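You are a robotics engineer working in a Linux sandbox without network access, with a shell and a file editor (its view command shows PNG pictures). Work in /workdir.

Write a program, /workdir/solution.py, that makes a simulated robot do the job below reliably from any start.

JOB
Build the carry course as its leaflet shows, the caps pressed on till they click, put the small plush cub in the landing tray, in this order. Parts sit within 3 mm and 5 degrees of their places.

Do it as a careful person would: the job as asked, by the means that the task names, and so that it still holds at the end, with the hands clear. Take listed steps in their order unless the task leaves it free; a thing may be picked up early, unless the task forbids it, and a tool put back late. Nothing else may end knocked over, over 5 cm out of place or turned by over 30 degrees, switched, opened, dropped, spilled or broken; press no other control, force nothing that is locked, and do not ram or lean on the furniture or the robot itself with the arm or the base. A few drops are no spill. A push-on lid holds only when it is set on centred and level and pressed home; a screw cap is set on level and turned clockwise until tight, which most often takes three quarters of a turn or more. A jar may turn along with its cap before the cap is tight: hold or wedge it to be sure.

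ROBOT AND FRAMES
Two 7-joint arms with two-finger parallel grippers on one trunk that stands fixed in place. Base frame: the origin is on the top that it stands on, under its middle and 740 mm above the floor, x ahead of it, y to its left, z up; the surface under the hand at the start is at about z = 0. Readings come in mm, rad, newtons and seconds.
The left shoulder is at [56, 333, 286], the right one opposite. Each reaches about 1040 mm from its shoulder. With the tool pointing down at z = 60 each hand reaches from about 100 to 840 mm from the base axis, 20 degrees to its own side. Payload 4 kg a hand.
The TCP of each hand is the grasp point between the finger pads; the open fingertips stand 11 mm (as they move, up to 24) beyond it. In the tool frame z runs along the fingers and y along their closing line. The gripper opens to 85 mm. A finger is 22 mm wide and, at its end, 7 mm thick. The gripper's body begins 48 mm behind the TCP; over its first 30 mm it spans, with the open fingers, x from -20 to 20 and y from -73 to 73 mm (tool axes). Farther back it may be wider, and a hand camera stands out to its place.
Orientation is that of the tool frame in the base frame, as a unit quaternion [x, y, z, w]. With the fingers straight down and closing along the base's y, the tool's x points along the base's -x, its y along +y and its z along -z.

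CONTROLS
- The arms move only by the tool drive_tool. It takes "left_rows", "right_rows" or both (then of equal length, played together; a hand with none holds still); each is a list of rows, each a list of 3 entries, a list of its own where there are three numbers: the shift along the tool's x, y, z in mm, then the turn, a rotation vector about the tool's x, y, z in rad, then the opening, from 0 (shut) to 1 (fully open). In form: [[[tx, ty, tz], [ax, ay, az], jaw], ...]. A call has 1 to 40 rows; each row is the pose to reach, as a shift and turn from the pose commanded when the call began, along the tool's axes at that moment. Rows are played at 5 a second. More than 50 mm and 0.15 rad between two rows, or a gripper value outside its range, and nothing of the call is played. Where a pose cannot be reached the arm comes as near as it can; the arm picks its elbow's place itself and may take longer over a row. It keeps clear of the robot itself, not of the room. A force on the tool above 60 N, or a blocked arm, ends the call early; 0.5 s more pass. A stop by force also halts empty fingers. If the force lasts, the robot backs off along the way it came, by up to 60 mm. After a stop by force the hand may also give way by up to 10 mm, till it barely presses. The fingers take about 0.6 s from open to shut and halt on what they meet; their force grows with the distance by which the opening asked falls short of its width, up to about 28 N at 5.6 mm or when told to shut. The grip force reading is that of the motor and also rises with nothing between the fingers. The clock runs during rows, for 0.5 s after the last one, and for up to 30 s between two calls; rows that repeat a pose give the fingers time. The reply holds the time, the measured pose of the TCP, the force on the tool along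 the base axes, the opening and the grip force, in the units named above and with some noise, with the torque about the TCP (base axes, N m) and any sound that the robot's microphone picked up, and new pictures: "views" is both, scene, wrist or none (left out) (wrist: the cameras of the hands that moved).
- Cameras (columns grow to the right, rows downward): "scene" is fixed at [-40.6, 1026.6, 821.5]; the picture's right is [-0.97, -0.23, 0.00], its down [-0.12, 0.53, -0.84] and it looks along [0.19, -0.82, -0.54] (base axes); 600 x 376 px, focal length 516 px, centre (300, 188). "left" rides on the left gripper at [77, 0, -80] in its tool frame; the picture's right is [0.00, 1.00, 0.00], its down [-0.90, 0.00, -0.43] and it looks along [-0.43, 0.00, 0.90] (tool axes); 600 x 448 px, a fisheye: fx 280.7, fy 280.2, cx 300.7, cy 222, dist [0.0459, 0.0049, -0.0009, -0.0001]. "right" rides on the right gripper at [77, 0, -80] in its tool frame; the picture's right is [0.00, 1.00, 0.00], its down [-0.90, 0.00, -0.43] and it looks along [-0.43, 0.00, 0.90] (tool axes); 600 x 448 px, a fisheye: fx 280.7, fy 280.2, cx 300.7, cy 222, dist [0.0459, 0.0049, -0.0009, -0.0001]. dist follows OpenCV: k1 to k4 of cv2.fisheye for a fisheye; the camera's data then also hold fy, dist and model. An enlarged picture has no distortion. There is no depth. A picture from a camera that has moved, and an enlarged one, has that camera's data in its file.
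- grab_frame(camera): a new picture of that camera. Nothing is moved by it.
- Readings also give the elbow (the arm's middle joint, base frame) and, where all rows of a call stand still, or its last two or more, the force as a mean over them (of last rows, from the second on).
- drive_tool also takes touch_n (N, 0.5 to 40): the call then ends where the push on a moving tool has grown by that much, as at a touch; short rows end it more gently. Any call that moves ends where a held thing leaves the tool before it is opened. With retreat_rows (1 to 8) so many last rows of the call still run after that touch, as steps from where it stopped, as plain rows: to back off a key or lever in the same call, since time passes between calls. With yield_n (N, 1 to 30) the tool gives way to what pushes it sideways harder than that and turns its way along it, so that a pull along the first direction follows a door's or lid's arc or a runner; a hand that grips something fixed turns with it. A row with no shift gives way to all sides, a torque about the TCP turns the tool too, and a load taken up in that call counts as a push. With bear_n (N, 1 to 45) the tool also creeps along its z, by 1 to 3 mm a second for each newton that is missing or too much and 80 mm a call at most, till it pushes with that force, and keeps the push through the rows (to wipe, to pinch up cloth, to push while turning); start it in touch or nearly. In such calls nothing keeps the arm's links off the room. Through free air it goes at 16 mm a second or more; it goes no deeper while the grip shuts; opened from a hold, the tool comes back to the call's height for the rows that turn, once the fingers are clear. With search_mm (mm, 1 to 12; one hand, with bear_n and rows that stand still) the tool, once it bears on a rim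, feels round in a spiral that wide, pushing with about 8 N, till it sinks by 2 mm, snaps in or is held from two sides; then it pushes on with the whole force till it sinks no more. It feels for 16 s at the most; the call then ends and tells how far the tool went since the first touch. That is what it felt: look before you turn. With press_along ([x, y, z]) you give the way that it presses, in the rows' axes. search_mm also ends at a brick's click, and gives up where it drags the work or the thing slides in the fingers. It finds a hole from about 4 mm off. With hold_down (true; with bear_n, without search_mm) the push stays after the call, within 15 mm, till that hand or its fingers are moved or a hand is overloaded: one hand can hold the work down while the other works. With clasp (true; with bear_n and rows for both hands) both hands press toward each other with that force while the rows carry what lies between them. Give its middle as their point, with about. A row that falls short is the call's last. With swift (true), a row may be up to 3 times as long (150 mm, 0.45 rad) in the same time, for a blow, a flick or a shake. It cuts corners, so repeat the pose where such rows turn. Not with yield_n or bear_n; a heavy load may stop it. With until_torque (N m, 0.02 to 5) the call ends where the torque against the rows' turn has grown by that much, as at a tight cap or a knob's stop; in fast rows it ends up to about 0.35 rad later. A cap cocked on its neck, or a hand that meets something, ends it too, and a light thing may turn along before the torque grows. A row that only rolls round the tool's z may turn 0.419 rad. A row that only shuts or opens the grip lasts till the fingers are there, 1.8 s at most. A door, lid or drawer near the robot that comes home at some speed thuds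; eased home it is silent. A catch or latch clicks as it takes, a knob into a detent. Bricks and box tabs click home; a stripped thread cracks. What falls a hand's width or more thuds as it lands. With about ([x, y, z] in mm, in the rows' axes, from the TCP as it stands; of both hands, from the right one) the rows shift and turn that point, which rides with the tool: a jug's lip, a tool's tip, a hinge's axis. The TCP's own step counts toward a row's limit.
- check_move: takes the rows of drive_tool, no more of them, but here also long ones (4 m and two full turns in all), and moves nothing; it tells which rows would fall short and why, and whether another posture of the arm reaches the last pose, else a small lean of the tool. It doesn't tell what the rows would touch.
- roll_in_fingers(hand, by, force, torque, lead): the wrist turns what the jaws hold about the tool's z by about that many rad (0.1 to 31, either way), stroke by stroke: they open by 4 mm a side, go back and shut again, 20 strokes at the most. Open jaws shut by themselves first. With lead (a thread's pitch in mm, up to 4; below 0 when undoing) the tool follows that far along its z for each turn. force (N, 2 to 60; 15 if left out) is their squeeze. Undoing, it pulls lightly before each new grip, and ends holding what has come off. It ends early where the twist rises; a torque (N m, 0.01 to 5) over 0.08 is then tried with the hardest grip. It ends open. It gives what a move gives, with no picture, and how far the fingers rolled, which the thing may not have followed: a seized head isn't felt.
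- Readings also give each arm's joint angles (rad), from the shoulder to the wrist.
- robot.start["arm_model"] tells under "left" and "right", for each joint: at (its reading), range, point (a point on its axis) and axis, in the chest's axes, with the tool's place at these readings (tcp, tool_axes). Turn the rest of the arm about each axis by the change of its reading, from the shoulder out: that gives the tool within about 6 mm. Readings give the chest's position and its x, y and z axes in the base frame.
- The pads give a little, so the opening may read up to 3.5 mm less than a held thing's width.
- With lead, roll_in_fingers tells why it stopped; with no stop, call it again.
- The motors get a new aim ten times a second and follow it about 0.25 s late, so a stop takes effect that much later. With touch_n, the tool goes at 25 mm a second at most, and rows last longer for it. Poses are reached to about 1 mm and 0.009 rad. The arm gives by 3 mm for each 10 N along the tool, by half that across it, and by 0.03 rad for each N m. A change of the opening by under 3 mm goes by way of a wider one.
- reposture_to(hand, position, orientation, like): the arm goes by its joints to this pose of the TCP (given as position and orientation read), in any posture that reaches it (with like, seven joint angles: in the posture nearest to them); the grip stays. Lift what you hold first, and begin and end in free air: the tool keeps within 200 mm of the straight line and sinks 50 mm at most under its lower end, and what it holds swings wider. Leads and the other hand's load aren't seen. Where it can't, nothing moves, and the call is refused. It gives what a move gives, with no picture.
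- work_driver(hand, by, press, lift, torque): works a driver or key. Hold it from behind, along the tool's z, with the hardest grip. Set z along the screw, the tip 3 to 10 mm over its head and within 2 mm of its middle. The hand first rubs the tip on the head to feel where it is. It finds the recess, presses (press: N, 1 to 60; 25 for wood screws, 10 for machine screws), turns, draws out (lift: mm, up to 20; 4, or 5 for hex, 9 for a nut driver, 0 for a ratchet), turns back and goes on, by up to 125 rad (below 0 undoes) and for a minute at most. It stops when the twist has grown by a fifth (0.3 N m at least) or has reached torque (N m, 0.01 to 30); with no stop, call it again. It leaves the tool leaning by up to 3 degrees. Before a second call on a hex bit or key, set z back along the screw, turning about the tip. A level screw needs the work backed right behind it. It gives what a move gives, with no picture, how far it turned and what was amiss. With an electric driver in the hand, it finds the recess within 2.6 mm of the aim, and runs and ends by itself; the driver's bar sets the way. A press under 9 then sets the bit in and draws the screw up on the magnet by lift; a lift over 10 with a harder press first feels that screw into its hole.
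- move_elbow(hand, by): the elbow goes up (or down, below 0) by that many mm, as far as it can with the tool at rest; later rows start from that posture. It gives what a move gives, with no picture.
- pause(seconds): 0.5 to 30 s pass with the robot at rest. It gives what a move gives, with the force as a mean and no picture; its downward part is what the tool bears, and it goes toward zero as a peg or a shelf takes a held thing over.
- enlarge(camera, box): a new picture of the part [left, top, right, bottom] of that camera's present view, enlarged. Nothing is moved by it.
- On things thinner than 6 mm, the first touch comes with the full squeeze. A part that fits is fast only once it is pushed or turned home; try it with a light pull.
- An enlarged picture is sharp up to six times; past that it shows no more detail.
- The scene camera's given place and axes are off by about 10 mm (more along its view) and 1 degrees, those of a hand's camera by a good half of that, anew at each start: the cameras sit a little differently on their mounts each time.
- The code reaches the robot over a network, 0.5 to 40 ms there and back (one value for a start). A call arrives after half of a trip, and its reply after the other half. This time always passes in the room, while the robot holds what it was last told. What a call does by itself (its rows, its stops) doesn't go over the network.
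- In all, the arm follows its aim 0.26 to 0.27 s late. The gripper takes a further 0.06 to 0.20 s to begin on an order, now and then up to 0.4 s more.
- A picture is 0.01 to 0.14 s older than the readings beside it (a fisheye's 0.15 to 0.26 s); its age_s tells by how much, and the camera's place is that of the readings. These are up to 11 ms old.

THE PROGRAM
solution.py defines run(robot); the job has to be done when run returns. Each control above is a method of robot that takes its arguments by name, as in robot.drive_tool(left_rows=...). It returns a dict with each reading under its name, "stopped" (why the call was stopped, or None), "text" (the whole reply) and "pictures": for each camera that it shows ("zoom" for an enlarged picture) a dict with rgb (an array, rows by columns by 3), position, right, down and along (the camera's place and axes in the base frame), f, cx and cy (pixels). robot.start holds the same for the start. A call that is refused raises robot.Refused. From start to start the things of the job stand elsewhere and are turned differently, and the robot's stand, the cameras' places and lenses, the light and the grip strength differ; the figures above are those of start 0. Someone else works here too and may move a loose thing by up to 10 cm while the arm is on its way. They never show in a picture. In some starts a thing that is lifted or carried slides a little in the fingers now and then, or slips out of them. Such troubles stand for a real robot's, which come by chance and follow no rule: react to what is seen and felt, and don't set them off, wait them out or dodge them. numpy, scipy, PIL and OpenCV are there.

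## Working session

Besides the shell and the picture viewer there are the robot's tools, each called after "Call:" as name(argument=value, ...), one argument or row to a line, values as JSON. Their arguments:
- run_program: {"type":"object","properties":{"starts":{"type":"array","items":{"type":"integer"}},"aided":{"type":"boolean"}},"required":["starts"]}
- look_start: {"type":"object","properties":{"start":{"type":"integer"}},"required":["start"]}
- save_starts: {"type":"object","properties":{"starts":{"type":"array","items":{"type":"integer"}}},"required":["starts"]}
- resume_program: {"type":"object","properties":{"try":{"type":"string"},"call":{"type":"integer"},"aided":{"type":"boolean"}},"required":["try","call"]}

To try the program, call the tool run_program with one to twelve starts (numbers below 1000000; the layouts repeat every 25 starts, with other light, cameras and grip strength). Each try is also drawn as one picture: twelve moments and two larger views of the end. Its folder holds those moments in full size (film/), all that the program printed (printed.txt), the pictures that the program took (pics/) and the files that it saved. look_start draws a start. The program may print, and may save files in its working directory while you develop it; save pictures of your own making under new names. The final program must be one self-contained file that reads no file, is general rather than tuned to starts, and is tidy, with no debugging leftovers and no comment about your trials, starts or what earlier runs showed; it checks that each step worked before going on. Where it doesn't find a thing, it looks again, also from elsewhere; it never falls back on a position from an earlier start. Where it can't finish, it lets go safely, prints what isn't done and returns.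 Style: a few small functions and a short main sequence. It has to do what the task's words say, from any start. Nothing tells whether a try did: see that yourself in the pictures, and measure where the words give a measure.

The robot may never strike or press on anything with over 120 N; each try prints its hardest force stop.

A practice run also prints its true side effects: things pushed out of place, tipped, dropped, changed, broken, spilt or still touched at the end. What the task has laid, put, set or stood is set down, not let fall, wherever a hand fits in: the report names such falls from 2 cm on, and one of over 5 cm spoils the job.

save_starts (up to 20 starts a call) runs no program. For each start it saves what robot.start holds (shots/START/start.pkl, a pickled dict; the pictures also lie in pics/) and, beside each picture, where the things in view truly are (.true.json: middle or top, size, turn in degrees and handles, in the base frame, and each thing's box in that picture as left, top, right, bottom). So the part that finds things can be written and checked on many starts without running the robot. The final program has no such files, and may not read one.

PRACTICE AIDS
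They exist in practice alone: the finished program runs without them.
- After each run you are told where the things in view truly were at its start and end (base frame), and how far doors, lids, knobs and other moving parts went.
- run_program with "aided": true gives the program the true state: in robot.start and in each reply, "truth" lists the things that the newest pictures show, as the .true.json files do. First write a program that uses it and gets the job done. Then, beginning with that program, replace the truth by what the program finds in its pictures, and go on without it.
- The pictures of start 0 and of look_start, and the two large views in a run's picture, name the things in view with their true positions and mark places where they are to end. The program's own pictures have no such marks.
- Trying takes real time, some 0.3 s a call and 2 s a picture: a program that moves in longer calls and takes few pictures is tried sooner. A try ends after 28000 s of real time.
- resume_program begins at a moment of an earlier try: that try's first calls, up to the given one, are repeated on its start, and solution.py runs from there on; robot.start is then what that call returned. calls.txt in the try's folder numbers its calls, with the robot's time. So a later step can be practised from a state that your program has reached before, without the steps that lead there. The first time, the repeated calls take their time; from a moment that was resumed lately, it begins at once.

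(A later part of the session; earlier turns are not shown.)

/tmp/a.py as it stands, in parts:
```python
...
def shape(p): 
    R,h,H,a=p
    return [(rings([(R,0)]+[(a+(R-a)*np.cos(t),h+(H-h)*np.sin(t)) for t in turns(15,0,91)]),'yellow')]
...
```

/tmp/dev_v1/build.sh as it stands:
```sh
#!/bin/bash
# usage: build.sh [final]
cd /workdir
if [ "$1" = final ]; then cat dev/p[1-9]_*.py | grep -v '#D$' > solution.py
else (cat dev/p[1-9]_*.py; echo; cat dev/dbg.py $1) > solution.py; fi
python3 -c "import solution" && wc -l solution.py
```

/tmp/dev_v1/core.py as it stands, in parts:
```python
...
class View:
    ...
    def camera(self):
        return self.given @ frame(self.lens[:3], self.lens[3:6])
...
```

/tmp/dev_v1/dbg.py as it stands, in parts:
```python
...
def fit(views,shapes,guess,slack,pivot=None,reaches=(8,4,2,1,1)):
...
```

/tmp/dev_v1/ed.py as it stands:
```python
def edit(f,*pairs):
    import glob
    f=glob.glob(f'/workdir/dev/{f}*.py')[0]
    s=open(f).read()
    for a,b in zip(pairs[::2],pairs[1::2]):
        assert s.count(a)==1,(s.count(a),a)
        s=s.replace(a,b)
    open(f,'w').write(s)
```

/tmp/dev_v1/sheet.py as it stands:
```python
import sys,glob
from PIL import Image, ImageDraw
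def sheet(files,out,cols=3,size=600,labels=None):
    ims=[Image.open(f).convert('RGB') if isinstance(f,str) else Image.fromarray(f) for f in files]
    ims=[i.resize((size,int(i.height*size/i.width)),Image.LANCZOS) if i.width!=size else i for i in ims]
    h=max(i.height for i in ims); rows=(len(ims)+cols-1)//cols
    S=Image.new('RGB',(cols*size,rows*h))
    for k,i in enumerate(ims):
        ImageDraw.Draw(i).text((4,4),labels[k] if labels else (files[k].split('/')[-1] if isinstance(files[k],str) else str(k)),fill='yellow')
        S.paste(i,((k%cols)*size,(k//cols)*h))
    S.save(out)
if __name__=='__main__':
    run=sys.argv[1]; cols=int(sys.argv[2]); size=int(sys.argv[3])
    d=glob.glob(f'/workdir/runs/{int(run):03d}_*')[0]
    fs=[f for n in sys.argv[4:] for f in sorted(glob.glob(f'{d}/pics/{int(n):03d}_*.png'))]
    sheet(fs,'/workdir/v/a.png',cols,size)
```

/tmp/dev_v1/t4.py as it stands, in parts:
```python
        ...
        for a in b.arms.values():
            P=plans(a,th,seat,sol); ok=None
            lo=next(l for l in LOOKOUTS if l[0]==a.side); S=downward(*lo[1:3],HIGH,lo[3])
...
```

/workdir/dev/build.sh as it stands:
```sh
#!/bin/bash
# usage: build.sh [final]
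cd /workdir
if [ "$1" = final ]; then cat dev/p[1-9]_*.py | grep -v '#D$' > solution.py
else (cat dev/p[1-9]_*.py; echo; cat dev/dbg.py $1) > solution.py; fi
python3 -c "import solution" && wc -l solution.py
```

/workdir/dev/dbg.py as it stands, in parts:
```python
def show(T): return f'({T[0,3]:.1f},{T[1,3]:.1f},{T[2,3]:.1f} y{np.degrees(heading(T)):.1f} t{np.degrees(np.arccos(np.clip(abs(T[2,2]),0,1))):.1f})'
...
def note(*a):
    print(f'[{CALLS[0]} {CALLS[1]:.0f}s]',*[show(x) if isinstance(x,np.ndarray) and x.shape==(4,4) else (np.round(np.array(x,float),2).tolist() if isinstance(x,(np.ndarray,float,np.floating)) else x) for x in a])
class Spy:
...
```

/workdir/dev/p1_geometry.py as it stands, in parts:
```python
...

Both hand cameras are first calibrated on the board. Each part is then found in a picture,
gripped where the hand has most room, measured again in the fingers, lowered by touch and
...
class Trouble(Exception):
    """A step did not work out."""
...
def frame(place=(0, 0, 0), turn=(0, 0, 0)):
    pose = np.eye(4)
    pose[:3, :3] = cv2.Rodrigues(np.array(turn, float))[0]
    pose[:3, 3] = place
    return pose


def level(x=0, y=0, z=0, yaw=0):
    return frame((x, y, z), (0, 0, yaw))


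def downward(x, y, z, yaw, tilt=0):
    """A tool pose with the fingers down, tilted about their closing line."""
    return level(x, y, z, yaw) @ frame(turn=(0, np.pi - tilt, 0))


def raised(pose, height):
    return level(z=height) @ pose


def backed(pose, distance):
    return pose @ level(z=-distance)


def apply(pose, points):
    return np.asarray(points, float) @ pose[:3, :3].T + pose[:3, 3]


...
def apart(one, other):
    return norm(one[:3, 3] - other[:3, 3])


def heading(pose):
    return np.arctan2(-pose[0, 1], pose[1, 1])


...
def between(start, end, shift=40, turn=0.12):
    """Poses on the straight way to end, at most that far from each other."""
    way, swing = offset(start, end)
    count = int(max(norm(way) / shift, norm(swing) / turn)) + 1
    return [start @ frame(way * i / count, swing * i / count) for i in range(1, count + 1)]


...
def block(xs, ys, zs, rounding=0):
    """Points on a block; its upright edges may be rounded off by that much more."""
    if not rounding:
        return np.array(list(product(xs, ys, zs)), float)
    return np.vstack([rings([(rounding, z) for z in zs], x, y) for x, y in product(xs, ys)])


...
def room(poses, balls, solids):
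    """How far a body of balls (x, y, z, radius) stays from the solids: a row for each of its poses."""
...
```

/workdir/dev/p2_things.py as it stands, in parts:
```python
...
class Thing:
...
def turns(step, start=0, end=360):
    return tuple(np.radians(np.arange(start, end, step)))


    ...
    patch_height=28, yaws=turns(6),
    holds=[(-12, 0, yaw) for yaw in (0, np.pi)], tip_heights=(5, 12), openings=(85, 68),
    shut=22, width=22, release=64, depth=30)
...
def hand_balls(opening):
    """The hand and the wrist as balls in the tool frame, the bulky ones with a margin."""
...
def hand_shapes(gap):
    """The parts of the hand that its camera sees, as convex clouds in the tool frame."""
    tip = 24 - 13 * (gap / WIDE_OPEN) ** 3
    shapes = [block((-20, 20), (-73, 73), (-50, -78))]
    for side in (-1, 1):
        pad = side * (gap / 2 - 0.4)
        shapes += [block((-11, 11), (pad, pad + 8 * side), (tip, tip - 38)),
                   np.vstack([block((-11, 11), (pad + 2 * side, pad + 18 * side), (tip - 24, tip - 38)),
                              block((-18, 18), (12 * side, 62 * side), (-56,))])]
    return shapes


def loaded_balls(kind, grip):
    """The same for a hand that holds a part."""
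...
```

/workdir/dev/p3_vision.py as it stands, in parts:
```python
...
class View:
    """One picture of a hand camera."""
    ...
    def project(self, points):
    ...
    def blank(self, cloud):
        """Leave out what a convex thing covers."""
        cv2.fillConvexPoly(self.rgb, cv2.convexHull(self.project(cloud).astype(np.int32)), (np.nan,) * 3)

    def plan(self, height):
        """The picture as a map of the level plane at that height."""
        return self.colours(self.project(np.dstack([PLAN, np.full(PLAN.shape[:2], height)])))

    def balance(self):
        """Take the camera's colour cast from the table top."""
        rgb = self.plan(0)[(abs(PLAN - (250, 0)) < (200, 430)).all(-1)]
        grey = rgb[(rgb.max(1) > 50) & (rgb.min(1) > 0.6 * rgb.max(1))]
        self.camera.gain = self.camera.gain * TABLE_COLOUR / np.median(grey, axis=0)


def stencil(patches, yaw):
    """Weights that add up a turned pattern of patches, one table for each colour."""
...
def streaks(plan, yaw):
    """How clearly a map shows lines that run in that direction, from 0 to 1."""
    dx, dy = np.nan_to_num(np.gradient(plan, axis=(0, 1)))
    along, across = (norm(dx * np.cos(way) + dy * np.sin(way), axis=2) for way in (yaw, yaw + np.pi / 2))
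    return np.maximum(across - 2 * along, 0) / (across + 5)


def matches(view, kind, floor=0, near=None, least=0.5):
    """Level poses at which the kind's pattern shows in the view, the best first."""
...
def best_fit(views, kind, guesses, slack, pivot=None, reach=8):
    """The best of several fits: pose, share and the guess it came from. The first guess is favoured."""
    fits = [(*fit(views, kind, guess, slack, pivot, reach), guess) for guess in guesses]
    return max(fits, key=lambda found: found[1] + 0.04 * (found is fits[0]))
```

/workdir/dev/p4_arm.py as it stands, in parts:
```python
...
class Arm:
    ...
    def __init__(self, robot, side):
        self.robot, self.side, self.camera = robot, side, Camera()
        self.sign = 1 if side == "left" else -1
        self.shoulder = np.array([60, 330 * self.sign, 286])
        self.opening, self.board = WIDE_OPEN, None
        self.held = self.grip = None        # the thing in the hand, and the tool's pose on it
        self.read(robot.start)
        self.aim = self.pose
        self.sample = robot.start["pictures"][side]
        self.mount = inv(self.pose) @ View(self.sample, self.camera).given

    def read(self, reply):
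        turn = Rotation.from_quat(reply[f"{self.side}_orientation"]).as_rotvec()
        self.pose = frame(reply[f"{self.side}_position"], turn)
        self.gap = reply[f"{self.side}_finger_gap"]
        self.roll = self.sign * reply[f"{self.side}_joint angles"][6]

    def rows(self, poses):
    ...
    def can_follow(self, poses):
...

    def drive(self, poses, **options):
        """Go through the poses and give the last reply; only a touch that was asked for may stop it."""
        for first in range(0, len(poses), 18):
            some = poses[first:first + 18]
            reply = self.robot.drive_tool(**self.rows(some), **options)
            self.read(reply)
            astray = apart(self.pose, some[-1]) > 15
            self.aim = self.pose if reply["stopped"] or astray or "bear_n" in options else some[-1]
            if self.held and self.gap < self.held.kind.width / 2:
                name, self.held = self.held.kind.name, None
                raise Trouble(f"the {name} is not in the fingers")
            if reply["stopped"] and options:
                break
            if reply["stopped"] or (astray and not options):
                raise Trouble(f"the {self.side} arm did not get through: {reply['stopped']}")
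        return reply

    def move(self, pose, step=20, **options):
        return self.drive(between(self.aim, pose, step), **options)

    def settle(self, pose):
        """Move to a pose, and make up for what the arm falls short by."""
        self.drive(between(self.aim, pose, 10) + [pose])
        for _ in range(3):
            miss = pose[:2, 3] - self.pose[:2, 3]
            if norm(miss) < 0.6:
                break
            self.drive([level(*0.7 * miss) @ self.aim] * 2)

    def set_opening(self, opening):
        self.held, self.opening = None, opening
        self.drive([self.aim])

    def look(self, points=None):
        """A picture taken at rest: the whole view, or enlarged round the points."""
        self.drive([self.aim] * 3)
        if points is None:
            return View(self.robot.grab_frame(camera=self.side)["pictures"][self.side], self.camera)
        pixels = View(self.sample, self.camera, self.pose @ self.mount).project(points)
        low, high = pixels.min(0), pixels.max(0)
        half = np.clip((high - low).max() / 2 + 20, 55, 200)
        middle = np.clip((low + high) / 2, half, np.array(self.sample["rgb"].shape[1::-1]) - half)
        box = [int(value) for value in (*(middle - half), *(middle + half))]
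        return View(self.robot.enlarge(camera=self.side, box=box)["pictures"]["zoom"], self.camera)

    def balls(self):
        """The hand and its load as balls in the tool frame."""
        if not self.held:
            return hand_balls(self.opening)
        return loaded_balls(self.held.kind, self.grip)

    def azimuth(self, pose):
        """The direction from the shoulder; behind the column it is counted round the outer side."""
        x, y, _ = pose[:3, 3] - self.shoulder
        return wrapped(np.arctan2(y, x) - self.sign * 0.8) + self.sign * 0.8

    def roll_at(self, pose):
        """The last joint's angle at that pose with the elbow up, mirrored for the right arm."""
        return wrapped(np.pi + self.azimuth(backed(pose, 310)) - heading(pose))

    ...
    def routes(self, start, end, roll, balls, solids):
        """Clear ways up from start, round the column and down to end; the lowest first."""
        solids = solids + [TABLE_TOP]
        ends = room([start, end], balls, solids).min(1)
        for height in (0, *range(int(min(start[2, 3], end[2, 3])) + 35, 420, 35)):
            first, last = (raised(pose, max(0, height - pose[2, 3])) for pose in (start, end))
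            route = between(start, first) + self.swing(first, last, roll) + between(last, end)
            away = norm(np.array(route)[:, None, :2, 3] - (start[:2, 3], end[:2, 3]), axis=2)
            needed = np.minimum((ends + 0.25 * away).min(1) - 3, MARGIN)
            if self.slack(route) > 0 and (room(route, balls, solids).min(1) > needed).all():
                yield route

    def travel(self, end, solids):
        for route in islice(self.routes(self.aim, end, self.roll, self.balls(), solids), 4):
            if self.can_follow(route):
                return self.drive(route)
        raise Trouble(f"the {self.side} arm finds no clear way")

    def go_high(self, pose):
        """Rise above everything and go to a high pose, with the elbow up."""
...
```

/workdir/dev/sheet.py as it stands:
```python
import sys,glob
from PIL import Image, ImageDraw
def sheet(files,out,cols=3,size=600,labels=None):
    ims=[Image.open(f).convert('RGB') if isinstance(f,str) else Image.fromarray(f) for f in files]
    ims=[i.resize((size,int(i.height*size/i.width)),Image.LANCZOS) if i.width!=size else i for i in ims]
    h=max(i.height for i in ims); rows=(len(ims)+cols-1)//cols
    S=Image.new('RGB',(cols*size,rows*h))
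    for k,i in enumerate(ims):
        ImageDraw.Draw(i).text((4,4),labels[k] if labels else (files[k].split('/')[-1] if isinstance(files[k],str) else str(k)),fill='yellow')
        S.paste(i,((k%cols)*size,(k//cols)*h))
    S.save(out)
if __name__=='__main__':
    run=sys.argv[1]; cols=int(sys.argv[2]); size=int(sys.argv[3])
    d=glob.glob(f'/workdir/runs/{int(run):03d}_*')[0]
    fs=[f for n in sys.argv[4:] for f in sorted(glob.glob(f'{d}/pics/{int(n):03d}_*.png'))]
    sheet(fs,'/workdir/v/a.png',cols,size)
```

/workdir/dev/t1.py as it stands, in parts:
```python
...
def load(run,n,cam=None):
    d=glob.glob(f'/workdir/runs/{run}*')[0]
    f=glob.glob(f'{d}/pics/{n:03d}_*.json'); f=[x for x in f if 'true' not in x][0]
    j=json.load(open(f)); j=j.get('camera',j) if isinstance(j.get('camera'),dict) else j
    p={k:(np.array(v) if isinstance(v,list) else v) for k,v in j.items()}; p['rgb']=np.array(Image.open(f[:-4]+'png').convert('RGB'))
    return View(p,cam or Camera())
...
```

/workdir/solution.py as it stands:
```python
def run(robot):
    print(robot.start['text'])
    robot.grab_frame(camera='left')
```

View /workdir/v/a.png

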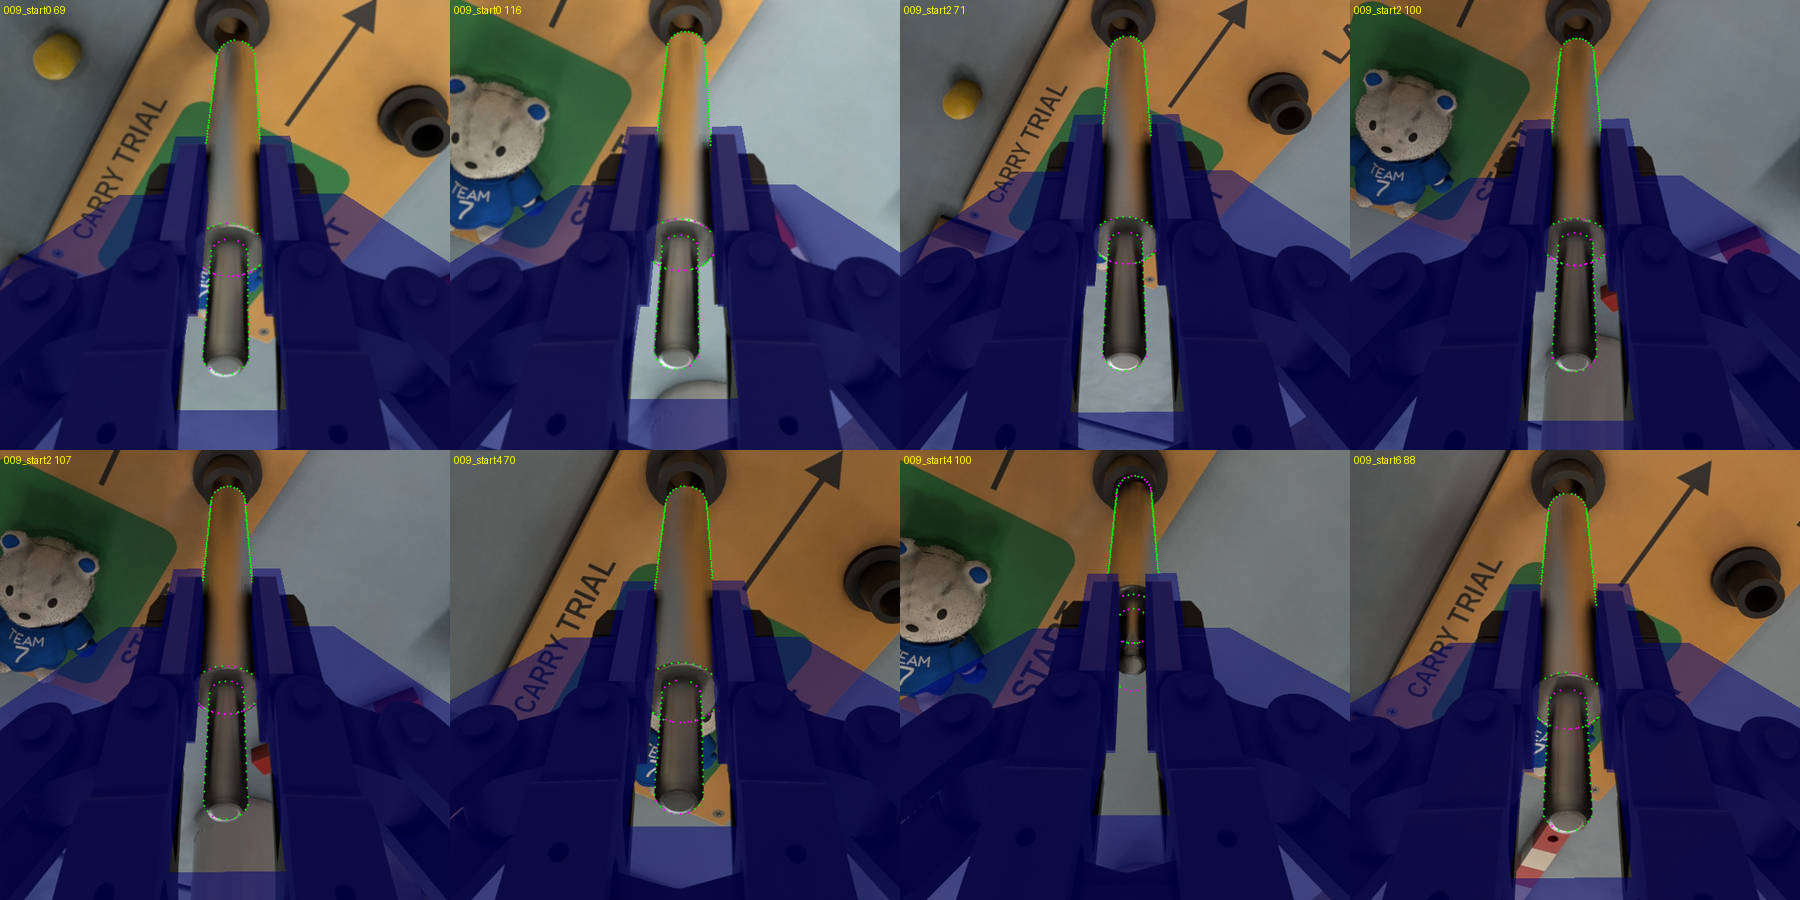

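```bash
cd /workdir; python3 - <<'E'
import sys; sys.path.insert(0,'dev')
from ed import edit
edit('p2_','tip = 24 - 13 * (gap / WIDE_OPEN) ** 3','tip = 23 - 12 * (gap / WIDE_OPEN) ** 3',
'block((-20, 20), (-73, 73), (-50, -78))]','block((-20, 20), (-45, 45), (-56, -78))]',
'block((-18, 18), (12 * side, 62 * side), (-56,))','block((-18, 18), (12 * side, (45 + gap / 5) * side), (-56,))')
edit('p4_',
'''        self.held = self.grip = None        # the thing in the hand, and the tool's pose on it
''','''        self.held = self.grip = None        # the kind of thing in the hand, and the tool's pose on it
        self.heard = ""                     # since the fingers last moved
''',
'''        self.gap = reply[f"{self.side}_finger_gap"]
''','''        self.gap, self.squeeze = reply[f"{self.side}_finger_gap"], reply[f"{self.side}_grasp_force"]
        self.heard += str(reply.get("heard", ""))
''',
'''    def drive(self, poses, **options):
        """Go through the poses and give the last reply; only a touch that was asked for may stop it."""
        for first in range(0, len(poses), 18):
            some = poses[first:first + 18]
            reply = self.robot.drive_tool(**self.rows(some), **options)
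            self.read(reply)
            astray = apart(self.pose, some[-1]) > 15
            self.aim = self.pose if reply["stopped"] or astray or "bear_n" in options else some[-1]
            if self.held and self.gap < self.held.kind.width / 2:
                name, self.held = self.held.kind.name, None
                raise Trouble(f"the {name} is not in the fingers")
            if reply["stopped"] and options:
                break
            if reply["stopped"] or (astray and not options):
                raise Trouble(f"the {self.side} arm did not get through: {reply['stopped']}")
        return reply
''','''    def drive(self, poses, **touch):
        """Go through the poses. With touch_n a touch may end the move; tells whether one did."""
        for first in range(0, len(poses), 18):
            some = poses[first:first + 18]
            reply = self.robot.drive_tool(**self.rows(some), **touch)
            self.read(reply)
            short = reply["stopped"] or apart(self.pose, some[-1]) > 12
            self.aim = self.pose if short else some[-1]
            if self.held and (self.gap < 1.2 or self.squeeze < 1):
                name, self.held = self.held.name, None
                raise Trouble(f"the {name} is not in the fingers")
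            if short and touch:
                return True
            if short:
                raise Trouble(f"the {self.side} arm did not get through")
        return False
''',
'''    def move(self, pose, step=20, **options):
        return self.drive(between(self.aim, pose, step), **options)
''','''    def move(self, pose, step=20, **touch):
        return self.drive(between(self.aim, pose, step), **touch)
''',
'''        self.drive(between(self.aim, pose, 10) + [pose])
        for _ in range(3):
            miss = pose[:2, 3] - self.pose[:2, 3]
            if norm(miss) < 0.6:
                break
            self.drive([level(*0.7 * miss) @ self.aim] * 2)
''','''        if self.move(pose, 5, touch_n=6):
            return
        for _ in range(3):
            miss = pose[:2, 3] - self.pose[:2, 3]
            if norm(miss) < 0.8:
                break
            self.drive([level(*0.6 * miss) @ self.aim] * 2)
''',
'''        self.held, self.opening = None, opening
        self.drive([self.aim])
''','''        self.held, self.heard, self.opening = None, "", min(opening, WIDE_OPEN)
        self.drive([self.aim])
''',
'''        if points is None:
            return View(self.robot.grab_frame(camera=self.side)["pictures"][self.side], self.camera)
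        pixels = View(self.sample, self.camera, self.pose @ self.mount).project(points)
        low, high = pixels.min(0), pixels.max(0)
        half = np.clip((high - low).max() / 2 + 20, 55, 200)
        middle = np.clip((low + high) / 2, half, np.array(self.sample["rgb"].shape[1::-1]) - half)
        box = [int(value) for value in (*(middle - half), *(middle + half))]
        return View(self.robot.enlarge(camera=self.side, box=box)["pictures"]["zoom"], self.camera)
''','''        if points is None:
            picture = self.robot.grab_frame(camera=self.side)["pictures"][self.side]
        else:
            pixels = View(self.sample, self.camera, self.pose @ self.mount).project(points)
            low, high = pixels.min(0), pixels.max(0)
            half = np.clip((high - low).max() / 2 + 20, 55, 200)
            middle = np.clip((low + high) / 2, half, np.array(self.sample["rgb"].shape[1::-1]) - half)
            box = [int(value) for value in (*(middle - half), *(middle + half))]
            picture = self.robot.enlarge(camera=self.side, box=box)["pictures"]["zoom"]
        view = View(picture, self.camera)
        for cloud in hand_shapes(self.gap):
            view.blank(apply(self.pose, cloud))
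        return view
''',
'''        if not self.held:
            return hand_balls(self.opening)
        return loaded_balls(self.held.kind, self.grip)
''','''        return loaded_balls(self.held, self.grip) if self.held else hand_balls(self.opening)
''',
'solids = solids + [TABLE_TOP]','solids = solids + [BOOKS]',
'''        for route in islice(self.routes(self.aim, end, self.roll, self.balls(), solids), 4):
            if self.can_follow(route):
                return self.drive(route)
''','''        """Go to a pose by a clear way; the last stretch is felt for."""
        for route in islice(self.routes(self.aim, end, self.roll, self.balls(), solids), 4):
            if self.can_follow(route):
                self.drive(route[:-1])
                if self.drive(route[-1:], touch_n=8):
                    raise Trouble(f"the {self.side} hand met something on its way")
                return
''')
E
cat > dev/p5_scene.py <<'E'
# ---------------------------------------------------------------------------- finding things

# High places to look from: side, x, y and heading. The first of each side is its usual one.
LOOKOUTS = [("left", 400, 150, np.pi), ("right", 400, -150, np.pi), ("right", 300, -430, np.pi),
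            ("left", 250, 130, np.pi), ("left", 330, 450, np.pi), ("right", 200, 60, 2.5),
            ("left", 60, 640, -1.9), ("left", 480, 330, np.pi), ("right", 480, -330, np.pi)]
HIGH = 350
SURE = 0.45         # the share of its outline that a thing has to show


def locate(arm, kind, guesses):
    """Just how a thing lies, from two high views and some guesses; None if it is not there."""
    points, start = np.vstack([kind.points(guess) for guess in guesses]), arm.aim
    views = [arm.look(points)]
    first, share, _ = best_fit(views, kind, guesses, LOOSE)
    note("  first", kind.name, guesses[0], first, share)  #D
    if share < SURE:
        return None
    arm.move(level(-80, 80 * arm.sign) @ start, 40)
    views.append(arm.look(points))
    arm.move(start, 40)
    ray = views[0].eye()[:3, 3] - first[:3, 3]
    nearer = [level(*ray / ray[2] * rise) @ first for rise in (-14, 0, 14, 28)]
    pose, share, _ = best_fit(views, kind, guesses + nearer, LOOSE)
    note("  second", pose, share)  #D
    resting = [guess for guess in guesses if abs(kind.points(pose) - kind.points(guess))[:, 2].max() < 3.5]
    if resting:
        pose = best_fit(views, kind, resting, FLAT)[0]
    note("located", kind.name, pose, share, bool(resting))  #D
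    return pose if share > SURE else None


class Bench:
    """The two arms, and the things that they have seen on the table."""

    def __init__(self, robot):
        self.arms = {side: Arm(robot, side) for side in ("right", "left")}
        self.things = []

    def waiting(self, kind):
        return [thing for thing in self.things if thing.kind is kind and not thing.seated]

    def record(self, kind, pose):
        """Take a thing into the list, in place of the nearest one known or else the one seen longest ago."""
        known = self.waiting(kind)
        same = [thing for thing in known if apart(thing.pose, pose) < 18]
        if same or sum(thing.kind is kind for thing in self.things) == kind.count:
            self.things.remove((same + known)[0])
        self.things.append(Thing(kind, pose))
        return self.things[-1]

    def solids(self, without=None):
        return [TABLE] + ROBOT_SOLIDS + [s for thing in self.things if thing is not without for s in thing.solids()]

    def park(self, arm):
        arm.go_high(downward(290, 480 * arm.sign, HIGH, np.pi))

    def go_to(self, side, x, y, yaw):
        for arm in self.arms.values():
            if arm.side != side:
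                self.park(arm)
        self.arms[side].go_high(downward(x, y, HIGH, yaw))
        return self.arms[side]

    def call(self, arm):
        self.go_to(*next(lookout for lookout in LOOKOUTS if lookout[0] == arm.side))

    def floor(self, pose):
        """The height of what lies under a pose: the board or the table."""
        on_board = any((abs(apply(inv(board.pose), pose[:3, 3])[:2]) < (90, 210)).all()
                       for board in self.waiting(BOARD))
        return 16 * on_board

    def hidden(self, view, pose):
        """Whether the leaflet or a seated part stands between the camera and a place."""
        ray = np.linspace((*pose[:2, 3], pose[2, 3] + 15, 4), (*view.eye()[:3, 3], 4), 80)
        screens = [s for thing in self.things if thing.seated or thing.kind is LEAFLET for s in thing.solids()]
        return bool(screens) and room([np.eye(4)], ray, screens).min() < 0

    def spots(self, view, kind):
        """Places on the table or the board at which a view seems to show a thing of that kind."""
        if not kind.holds:
            return matches(view, kind)
        return (pose for floor in (0, 16) for pose in matches(view, kind, floor)
                if floor == self.floor(pose) and not self.hidden(view, pose)
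                and apart(view.eye(), pose) < (540 if kind in (TRAY, CUB, POST) else 750))

    def notice(self, view, kind):
        """Bring the list of things of one kind up to date with a view."""
        missing = kind.count - sum(thing.kind is kind and thing.seated for thing in self.things)
        fits = (fit([view], kind, spot, FLAT) if kind.shapes else (spot, 1) for spot in self.spots(view, kind))
        seen = [self.record(kind, pose) for pose, _ in islice((f for f in fits if f[1] > SURE), missing)]
        for thing in seen: note("sight", kind.name, thing.pose)  #D
        return seen

    def search(self, arm, view, kind, hints):
        """Look closely at each place where a thing of that kind may be, and give the first that is there."""
        if not kind.shapes or kind is BOARD:
            return next(iter(self.notice(view, kind)), None)
        places = chain(([hint] for hint in hints),
                       ([spot @ rest for rest in kind.rests] for spot in self.spots(view, kind)),
                       ([thing.pose] for thing in self.waiting(kind)))
        for guesses in places:
            pose = locate(arm, kind, guesses)
            if pose is not None and all(apart(pose, thing.pose) > 9 for thing in self.things if thing.seated):
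                return self.record(kind, pose)
        return None

    def find(self, kind, side="left", hints=()):
        """Look from one high place after another till a thing of that kind is found."""
        first = next(lookout for lookout in LOOKOUTS if lookout[0] == side)
        for lookout in sorted(LOOKOUTS, key=lambda lookout: lookout is not first):
            arm = self.go_to(*lookout)
            view = arm.look()
            view.balance()
            for other in (BAR, CAP, TRAY, CUB) if kind.holds else ():
                self.notice(view, other)
            thing = self.search(arm, view, kind, hints if lookout in LOOKOUTS[:2] else ())
            if thing:
                return thing
        raise Trouble(f"the {kind.name} was not found")


def calibrate(bench, arm):
    """Learn how the hand camera sits, and just where the board is, from four views of it."""
    bench.find(LEAFLET, arm.side)
    board = bench.find(BOARD, arm.side)
    bench.call(arm)
    views = [arm.look(BOARD.points(board.pose))]
    for along, height, turn in ((-110, 170, -1.5), (0, 100, 0), (70, 200, 1.5)):
        spot = board.pose @ level(y=along * arm.sign)
        arm.travel(downward(*spot[:2, 3], height, arm.azimuth(spot) + np.pi + turn * arm.sign), bench.solids())
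        views.append(arm.look(apply(spot, block((-90, 90), (-90, 90), (16,)))))
    arm.board, share, _ = best_fit(views, BOARD, [board.pose], FLAT + LENS)
    note("calibrated", arm.side, arm.board, share, (arm.camera.error * [1, 1, 1, 1e3, 1e3, 1e3, 1e3]), arm.camera.gain)  #D
    if share < SURE:
        raise Trouble(f"the {arm.side} camera could not be calibrated on the board")
    board.pose = arm.board


# ---------------------------------------------------------------------------- choosing a grip

TILTS = np.radians([0, -12, 12, -24, 24, -36, 36, -46, 46, -56, 56])


def hover(kind, pose):
    """Where the hand waits before a grip and after it."""
    return backed(pose, 85 if kind in (POST, CUB) else 60)


def lifted(pose):
    return backed(raised(pose, 28), 32)


def above_seat(kind, pose):
    return raised(pose, kind.depth + 26)


def grips(kind):
    """Tool poses on a part, each with its opening and with how much less well it holds."""
    for (x, y, yaw), tilt, (high, tip), (narrow, opening) in product(
            kind.holds, TILTS, enumerate(kind.tip_heights), enumerate(kind.openings)):
        height = tip + 10 * np.cos(tilt) + 11 * abs(np.sin(tilt))
        aside = abs(y if kind is TRAY else x) * (2 if kind.alike is ROUND else 0.08)
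        yield backed(downward(x, y, height, yaw, tilt), 14), opening, 3 * high + 1.5 * narrow + aside


def awkwardness(arm, kind, pose, opening, solids):
    """How tight a pose is for the hand, the arm's reach and its wrist; infinite if it can't be."""
    waiting, tilt = hover(kind, pose), np.arccos(np.clip(-pose[2, 2], -1, 1))
    if tilt > 1.1:
        return np.inf
    slack, roll = arm.slack([pose, waiting, raised(lifted(pose), 30)]), abs(arm.roll_at(pose))
    if slack < 0 or roll > 2.85:
        return np.inf
    poses = [pose, backed(pose, 15), backed(pose, 35), waiting, lifted(pose), raised(waiting, 70)]
    clear = room(poses, hand_balls(opening), solids).min(0)
    if clear.min() < 0.5:
        return np.inf
    return np.maximum(20 / (clear + 1) - 0.6, 0).sum() + 40 / (slack + 10) + 2 * max(roll - 1.8, 0) + 3 * tilt


def best_end(arm, kind, seats, grip, solids):
    """Of several poses for a held thing, the one that suits the hand best, with its cost."""
    costs = [awkwardness(arm, kind, seat @ grip, kind.release, solids) + 0.3 * abs(arm.roll_at(seat @ grip))
             for seat in seats]
    return min(costs), seats[np.argmin(costs)]


def plans(arm, thing, seats, solids):
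    """Ways for an arm to take a thing to one of the seats: (cost, grip, opening, seat), the best first."""
    kind, found = thing.kind, []
    picks = [(cost + awkwardness(arm, kind, thing.pose @ grip, opening, solids), grip, opening)
             for grip, opening, cost in grips(kind)]
    for cost, grip, opening in sorted((pick for pick in picks if pick[0] < np.inf), key=lambda pick: pick[0])[:60]:
        extra, end = best_end(arm, kind, seats, grip, solids)
        if extra < np.inf:
            found.append((cost + extra, grip, opening, end))
    return sorted(found, key=lambda plan: plan[0])


def choose(bench, thing, seat):
    """The best arm, grip, opening and seat pose for which the whole way is clear and in reach."""
    kind, solids = thing.kind, bench.solids(without=thing)
    offers = {arm: plans(arm, thing, [arm.board @ seat @ level(yaw=yaw) for yaw in kind.alike], solids)
              for arm in bench.arms.values()}
    note("offers", [(a.side, len(o), round(float(o[0][0]), 1) if o else None) for a, o in offers.items()])  #D
    for arm in sorted((arm for arm in offers if offers[arm]),
                      key=lambda arm: offers[arm][0][0] + 2 * (apart(arm.pose, thing.pose) > 600)):
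        bench.call(arm)
        for cost, grip, opening, end in offers[arm][:30]:
            pose = thing.pose @ grip
            there = next(arm.routes(arm.aim, hover(kind, pose), arm.roll, hand_balls(opening), bench.solids()), None)
            carry = next(arm.routes(lifted(pose), above_seat(kind, end @ grip), arm.roll_at(pose),
                                    loaded_balls(kind, grip), solids), None)
            if there and carry and arm.can_follow(there + [pose] * 2 + carry + [end @ grip]):
                note("chosen", arm.side, cost, pose, end @ grip, opening)  #D
                return arm, grip, opening, end
            note("   no", cost, pose, bool(there), bool(carry))  #D
    raise Trouble(f"no hand can get at the {kind.name}")


E
cat > dev/p6_job.py <<'E'
# ---------------------------------------------------------------------------- the job

IN_FINGERS = (1, 0.3, 4, 0.02, 0.04, 0.01)      # how far a guess at a held part may be off, in the tool's axes
IN_SEAT = (2, 2, 2, 0.02, 0.02, 0.02)
NUDGES = [(0, 0)] * 3 + [(radius * np.cos(a), radius * np.sin(a)) for radius in (1.1, 2) for a in turns(72)]
STEPS = ([(POST, seat) for seat in POST_SEATS] + [(BAR, BAR_SEAT)] + [(CAP, seat) for seat in CAP_SEATS]
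         + [(TRAY, TRAY_SEAT), (CUB, CUB_SEAT)])


def measure(arm, kind, guesses, slack, pivot=None):
    """A thing's pose from a close look, or None if it does not show where it is thought to be."""
    if kind is CUB:
        return next(matches(arm.look(), CUB, guesses[0][2, 3], near=guesses[0]), None)
    pose, share, _ = best_fit([arm.look(kind.points(guesses[0]))], kind, guesses, slack, pivot)
    note("measure", kind.name, guesses[0], "->", pose, share)  #D
    return pose if share > 0.3 else None


def confirm(arm, thing, within):
    """Make sure that a thing still lies where it did, and note its place more exactly."""
    found = measure(arm, thing.kind, [thing.pose], FLAT)
    if found is None or apart(found, thing.pose) > within + 6 * (thing.kind is CUB):
        raise Trouble(f"the {thing.kind.name} is no longer where it was")
    thing.pose = found


def pick(bench, arm, thing, grip, opening):
    """Go to a thing and take it up."""
    kind = thing.kind
    arm.set_opening(opening)
    arm.travel(hover(kind, thing.pose @ grip), bench.solids())
    confirm(arm, thing, 6)
    pose = thing.pose @ grip
    arm.settle(backed(hover(kind, pose), -15))
    arm.move(arm.aim @ level(z=apart(arm.pose, pose)), 4, touch_n=4)
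    if apart(arm.pose, pose) > 5:
        raise Trouble(f"the fingers met something on their way to the {kind.name}")
    confirm(arm, thing, 3)
    arm.set_opening(kind.shut)
    arm.held, arm.grip = kind, inv(thing.pose) @ arm.pose
    aside = (inv(grip) @ arm.grip)[1, 3]
    arm.grip = arm.grip @ level(y=-aside)
    note("gripped", arm.pose, arm.gap, arm.squeeze, aside)  #D
    bench.things.remove(thing)
    arm.drive(between(arm.aim, raised(arm.aim, 28), 6) + between(raised(arm.aim, 28), lifted(arm.aim), 12))


def regauge(arm):
    """Measure how the held part sits in the fingers; it may have slid down or swung."""
    kind, pads = arm.held, arm.pose @ level(z=14)
    swings = (0,) if kind in (CAP, CUB) else (0, -0.2, 0.2, -0.4, 0.4)
    guesses = [raised(pads @ frame(turn=(0, swing, 0)) @ level(z=-14) @ inv(arm.grip), -slide)
               for slide in range(0, 50 if kind is POST else 15, 5) for swing in swings]
    found = measure(arm, kind, guesses, IN_FINGERS, pads)
    if found is None:
        raise Trouble(f"the {kind.name} does not show in the fingers")
    arm.grip = inv(found) @ arm.pose


def insert(bench, arm, seat):
    """Lower the held part into its seat by touch; while it stays on the rim, measure and try again."""
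    kind = arm.held
    for nudge in NUDGES:
        regauge(arm)
        pose = level(*nudge) @ seat @ arm.grip
        if room([pose], hand_balls(kind.width), bench.solids()).min() < -3:
            break
        arm.settle(raised(pose, kind.depth + 3))
        note("entry", pose, arm.pose)  #D
        entered = raised(arm.aim, -8)
        arm.drive(between(arm.aim, entered, 1.5) + between(entered, raised(entered, -kind.depth), 4), touch_n=6)
        if arm.pose[2, 3] < pose[2, 3] + kind.depth - 4 and not is_home(arm, pose):
            arm.move(raised(arm.aim, pose[2, 3] - arm.pose[2, 3] - 10), 2, touch_n=25 if kind is CAP else 12)
        if is_home(arm, pose):
            return
        arm.move(raised(pose, kind.depth + 8), 8)
    raise Trouble(f"the {kind.name} does not go into its place")


def is_home(arm, pose):
    return "snap" in arm.heard if arm.held is CAP else arm.pose[2, 3] < pose[2, 3] + 2.5


def lay_down(arm, seat):
    """Lower the soft cub till the tray bears it."""
    arm.settle(raised(seat @ arm.grip, CUB.depth + 15))
    arm.move(raised(seat @ arm.grip, -2), 5, touch_n=7)
    if apart(arm.pose, seat @ arm.grip) > 12:
        raise Trouble("the cub does not go down into the tray")


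def place(bench, arm, seat):
    """Carry the held thing to its seat, put it in, let go and see that it sits there."""
    kind = arm.held
    arm.travel(above_seat(kind, seat @ arm.grip), bench.solids())
    if kind is CUB:
        lay_down(arm, seat)
    else:
        insert(bench, arm, seat)
    arm.set_opening(kind.release)
    arm.move(hover(kind, arm.aim), 12)
    found = measure(arm, kind, [seat], IN_SEAT)
    note("seated", found)  #D
    if found is None or apart(found, seat) > (20 if kind is CUB else 3):
        raise Trouble(f"the {kind.name} does not sit in its place")
    bench.things.append(Thing(kind, seat, seated=True))


def free_spot(bench, arm):
    """A place on the table where the held thing can be stood, well away from all else."""
    kind, solids = arm.held, bench.solids()
    places = sorted((level(x, y * arm.sign) for x in (180, 255, 330, 405) for y in range(-120, 500, 60)),
                    key=lambda place: apart(place, arm.pose))
    for place in places:
        spots = [place @ level(yaw=yaw) for yaw in turns(45)]
        clear = room([spot @ arm.grip for spot in spots], arm.balls(), solids[1:]).min(1)
        if clear.max() > 20:
            cost, spot = best_end(arm, kind, [s for s, c in zip(spots, clear) if c > 20], arm.grip, solids[1:])
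            if cost < 6:
                return spot
    raise Trouble(f"there is no room to set the {kind.name} down")


def let_go(bench, arm):
    """Set down what the hand still holds, on a free spot if it gets there, and draw back."""
    with suppress(Trouble):
        if arm.held:
            arm.move(raised(arm.aim, 40), 6)
            with suppress(Trouble):
                regauge(arm)
        if arm.held:
            arm.travel(raised(free_spot(bench, arm) @ arm.grip, 45), bench.solids())
    with suppress(Trouble):
        if arm.held:
            arm.move(raised(arm.aim, -arm.aim[2, 3]), 3, touch_n=4)
            bench.record(arm.held, arm.pose @ inv(arm.grip))
    arm.set_opening(max(arm.opening, arm.gap + 40 if arm.held is CUB else arm.gap + 14))
    if arm.pose[2, 3] < HIGH - 100:
        arm.move(backed(arm.aim, 50), 12, touch_n=15)


def install(bench, kind, seat):
    """Get one thing into its seat, beginning anew when something goes wrong."""
    hints = [holder.pose @ hole for holder in bench.waiting(HOLDER) for hole in HOLDER_HOLES if kind is POST]
    for attempt in range(8):
        thing = bench.find(kind, "right" if kind is TRAY else "left", hints)
        arm, grip, opening, end = choose(bench, thing, seat)
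        try:
            pick(bench, arm, thing, grip, opening)
            return place(bench, arm, end)
        except Trouble as trouble:
            print(f"{trouble}; trying again")
            let_go(bench, arm)
        if attempt == 0:
            hints.insert(0, end)
    raise Trouble(f"the {kind.name} could not be put in its place")


def run(robot):
    robot = Spy(robot)  #D
    bench, done = Bench(robot), 0
    try:
        for arm in bench.arms.values():
            calibrate(bench, arm)
        holder = bench.find(HOLDER)
        bench.things += [Thing(POST, holder.pose @ hole) for hole in HOLDER_HOLES]
        for kind, seat in STEPS:
            install(bench, kind, seat)
            done += 1
        print("The course is built and the cub lies in the tray.")
    except (Trouble, robot.Refused) as trouble:
        print(f"Stopped: {trouble}. Not done:", ", ".join(kind.name for kind, _ in STEPS[done:]))
    for arm in bench.arms.values():
        with suppress(Trouble, robot.Refused):
            if arm.held:
                let_go(bench, arm)
            bench.park(arm)
E
dev/build.sh; cat > /tmp/b.py <<'E'
exec(open('dev/t1.py').read())
G=fits('009')
for e in G:
    if e['kind']=='board':
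        V=e['views'](); V[0].camera.error=np.zeros(7)
        p,sh=fit(V,BOARD,e['guess'],FLAT+LENS); print(e['run'],show(e['out'][0]),round(e['out'][1],2),show(p),round(sh,2),V[0].camera.error*[1,1,1,1e3,1e3,1e3,1e3])
v=load('012_start4',124); v.balance()
t=time.time()
for p in matches(v,POST,16,least=0.3): print(show(p),best_fit([v],POST,[p@r for r in POST.rests],FLAT)[1])
print(time.time()-t)
E
python3 /tmp/b.py; sed -i 's/TABLE_TOP/BOOKS/' dev/t4.py; sed -i 's/P=plans(a,th,seat,sol)/P=plans(a,th,[a.board@seat@level(yaw=y) for y in kind.alike],sol)/' dev/t4.py; time python3 dev/t4.py 0 9 11
```

```text
1113 solution.py
009_start0 (320.8,0.2,0.0 y0.1 t0.0) 0.9 (320.8,0.2,0.0 y0.1 t0.0) 0.92 [-1.92  2.17  2.56 -1.08 -0.07  2.44 -5.29]
009_start0 (320.0,0.2,0.0 y-0.3 t0.0) 0.88 (320.0,0.2,0.0 y-0.3 t0.0) 0.89 [ 2.77 -2.79 -5.05  4.33 -0.64  4.85 -3.21]
009_start2 (320.6,0.9,0.0 y0.3 t0.0) 0.88 (320.6,0.9,0.0 y0.3 t0.0) 0.9 [-1.72 -5.02 -6.12  7.47 11.57 -6.17 -4.79]
009_start2 (319.8,0.2,0.0 y-0.2 t0.0) 0.87 (319.8,0.2,0.0 y-0.2 t0.0) 0.87 [ 1.03 -4.61  5.09 -3.37 -2.68  7.43 -2.39]
009_start4 (320.8,0.1,0.0 y-0.1 t0.0) 0.89 (320.8,0.1,0.0 y-0.1 t0.0) 0.9 [ 9.55  5.36 -5.49  2.8  -2.6   6.43 -3.1 ]
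009_start4 (320.0,0.3,0.0 y-0.3 t0.0) 0.85 (320.0,0.3,0.0 y-0.3 t0.0) 0.87 [  2.24   4.5   -8.51  -8.98 -11.67   4.62  -2.95]
009_start6 (319.8,-0.3,0.0 y0.2 t0.0) 0.89 (319.8,-0.3,0.0 y0.2 t0.0) 0.91 [ -1.35  -0.13   0.85 -10.78   6.06   3.19  -4.23]
009_start6 (320.8,-0.1,0.0 y-0.1 t0.0) 0.84 (320.8,-0.1,0.0 y-0.1 t0.0) 0.86 [-0.76  2.66  3.53  9.61  0.57  1.63 -2.6 ]
(402.0,114.0,16.0 y92.0 t0.0) 0.42083333333333334
(468.0,603.0,16.0 y80.0 t0.0) 0.25
(483.0,-3.0,16.0 y96.0 t0.0) 0.32124352331606215
(243.0,474.0,16.0 y84.0 t0.0) 0.49583333333333335
(462.0,582.0,16.0 y80.0 t0.0) 0.17083333333333334
(-12.0,-129.0,16.0 y92.0 t0.0) 0.3505747126436782
1.164916753768921
start 0
   post r0 2.0 (398.5,255.5,101.8 y-120.0 t12.0) o38 h164 | l0 0.6 (400.0,258.0,100.0 y90.0 t0.0) o38 h162 1s
   post r0 2.7 (398.5,319.5,101.8 y-120.0 t12.0) o38 h196 | l0 0.6 (400.0,322.0,100.0 y150.0 t0.0) o38 h195 1s
   crossbar r0 6.7 (83.0,141.0,26.0 y-31.0 t0.0) o38 h198 | l0 9.8 (87.9,138.1,28.4 y149.0 t24.0) o38 h200 0s
   cap r0 8.2 (295.5,320.5,29.8 y-120.0 t12.0) o37 h202 | l0 8.3 (299.9,323.0,29.8 y180.0 t12.0) o37 h202 1s
   cap r0 9.3 (449.0,68.0,28.0 y-90.0 t0.0) o37 h200 | l0 9.6 (447.5,70.5,29.8 y120.0 t12.0) o37 h229 1s
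   tray r0 4.5 (356.2,-389.6,33.0 y-85.0 t0.0) o26 h93 | l0 6.4 (209.5,-399.5,34.8 y95.0 t12.0) o26 h95 0s
   cub r0 13.0 (320.0,113.0,52.0 y-90.0 t0.0) o85 h217 | l0 12.9 (320.0,113.0,52.0 y-90.0 t0.0) o85 h252 0s
start 9
   post r0 1.0 (300.0,258.0,100.0 y-90.0 t0.0) o38 h162 | l0 1.3 (300.0,258.0,100.0 y90.0 t0.0) o38 h162 1s
   post r0 2.4 (298.5,319.5,101.8 y-120.0 t12.0) o38 h196 | l0 1.7 (300.0,322.0,100.0 y150.0 t0.0) o38 h195 1s
   crossbar r1 18.4 (344.3,298.0,27.8 y-96.0 t12.0) o27 h200 | l0 16.2 (344.6,300.9,26.0 y-96.0 t0.0) o27 h198 0s
   cap r0 8.5 (390.0,98.0,28.0 y-30.0 t0.0) o37 h200 | l0 9.5 (390.0,98.0,28.0 y30.0 t0.0) o37 h200 1s
   cap r none/60 | l0 12.8 (-28.9,303.9,33.9 y15.0 t36.0) o37 h227 3s
   tray r0 6.4 (324.1,-435.7,34.8 y-107.0 t12.0) o26 h95 | l0 8.9 (325.0,-433.0,35.4 y73.0 t24.0) o26 h95 0s
   cub r0 14.2 (220.0,113.0,52.0 y-90.0 t0.0) o85 h217 | l0 13.9 (220.0,113.0,52.0 y-90.0 t0.0) o85 h252 0s
start 11
   post r0 2.0 (398.5,255.5,101.8 y-120.0 t12.0) o38 h164 | l0 0.6 (400.0,258.0,100.0 y90.0 t0.0) o38 h162 1s
   post r0 2.7 (398.5,319.5,101.8 y-120.0 t12.0) o38 h196 | l0 0.6 (400.0,322.0,100.0 y150.0 t0.0) o38 h195 1s
   crossbar r0 8.2 (325.0,306.0,26.0 y-83.0 t0.0) o38 h198 | l0 8.1 (325.0,306.0,26.0 y-83.0 t0.0) o38 h198 0s
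   cap r0 29.7 (398.0,211.8,33.9 y-90.0 t36.0) o37 h206 | l0 30.7 (398.0,211.8,33.9 y-90.0 t36.0) o37 h206 1s
   cap r0 8.3 (467.5,-30.5,29.8 y120.0 t12.0) o37 h229 | l0 8.1 (466.0,-28.0,28.0 y30.0 t0.0) o37 h228 1s
   tray r0 4.1 (403.7,-417.8,33.0 y-120.0 t0.0) o26 h93 | l0 5.6 (277.8,-341.7,34.8 y60.0 t12.0) o26 h95 0s
   cub r0 13.0 (320.0,113.0,52.0 y-90.0 t0.0) o85 h217 | l0 12.9 (320.0,113.0,52.0 y-90.0 t0.0) o85 h252 0s
real	0m16.749s
user	0m16.794s
sys	0m0.100s
```

```bash
cd /workdir; sed -i 's/tip_heights=(5, 12), openings=(85, 68)/tip_heights=(8, 16), openings=(85, 68)/' dev/p2_things.py; cat > /tmp/b.py <<'E'
exec(open('dev/t1.py').read())
v=load('012_start4',124); v.balance()
P=v.plan(26); print(v.camera.gain)
sl=np.s_[120:220,160:260]
ims=[np.nan_to_num(P[sl]).clip(0,255).astype(np.uint8)]
for y in (-28,-24,-20,152,156): 
    s=streaks(P,np.radians(y)); ims.append(np.dstack([(s[sl]*255).astype(np.uint8)]*3))
    sc=cv2.filter2D(s,-1,stencil(POST.patches,np.radians(y))['streak']); print(y,sc[sl].max())
sheet([cv2.resize(i,None,fx=4,fy=4,interpolation=0) for i in ims[:3]],'v/a.png',3,400)
E
python3 /tmp/b.py
```

```text
[1.18 1.25 1.35]
-28 0.7581686799930094
-24 0.7755055967181508
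-20 0.7088645504443085
152 0.7581686799930094
156 0.7755055967181508
```

View /workdir/v/a.png

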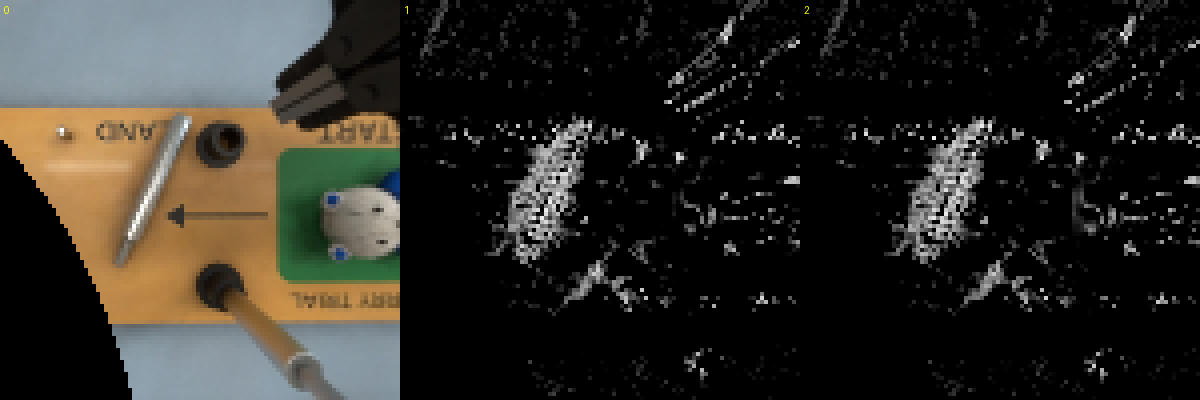

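```bash
cd /workdir; cat > dev/x7.py <<'E'
def run(robot):
    robot=Spy(robot); b=Bench(robot); a=b.arms['left']; del b.arms['right']
    r=Arm(robot,'right'); b.park(r)
    calibrate(b,a)
    holder=b.find(HOLDER); b.things+=[Thing(POST,holder.pose@h) for h in HOLDER_HOLES]
    rng=np.random.default_rng(int(robot.start['pictures']['left']['rgb'].sum()))
    b.call(a); v=a.look()
    for k in (BAR,CAP,CUB): b.notice(v,k)
    for kind,seat in ((POST,POST_SEATS[0]),(POST,POST_SEATS[1]),(CAP,CAP_SEATS[0]),(CAP,CAP_SEATS[1]),(BAR,BAR_SEAT),(CUB,CUB_SEAT)):
        try:
            th=b.waiting(kind)[0]
            arm,grip,o,end=choose(b,th,seat); pick(b,a,th,grip,o)
            route=next(a.routes(a.aim,above_seat(kind,end@a.grip),a.roll,a.balls(),b.solids()))
            k=int(rng.integers(1,len(route)-1)); rows=a.rows(route[:k+2])
            for row in rows['left_rows'][k:]: row[2]=0.6
            rep=robot.drive_tool(**rows); a.read(rep); a.aim=a.pose; a.held=None; a.opening=51
            note('dropped',kind.name,route[k]@inv(a.grip),rep['stopped'],rep.get('heard'))
            b.call(a); a.look()
        except (Trouble,robot.Refused) as t: print(t); let_go(b,a)
    for lo in (LOOKOUTS[3],LOOKOUTS[4]):
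        b.go_to(*lo); a.look()
E
dev/build.sh dev/x7.py
```

```text
1134 solution.py
```

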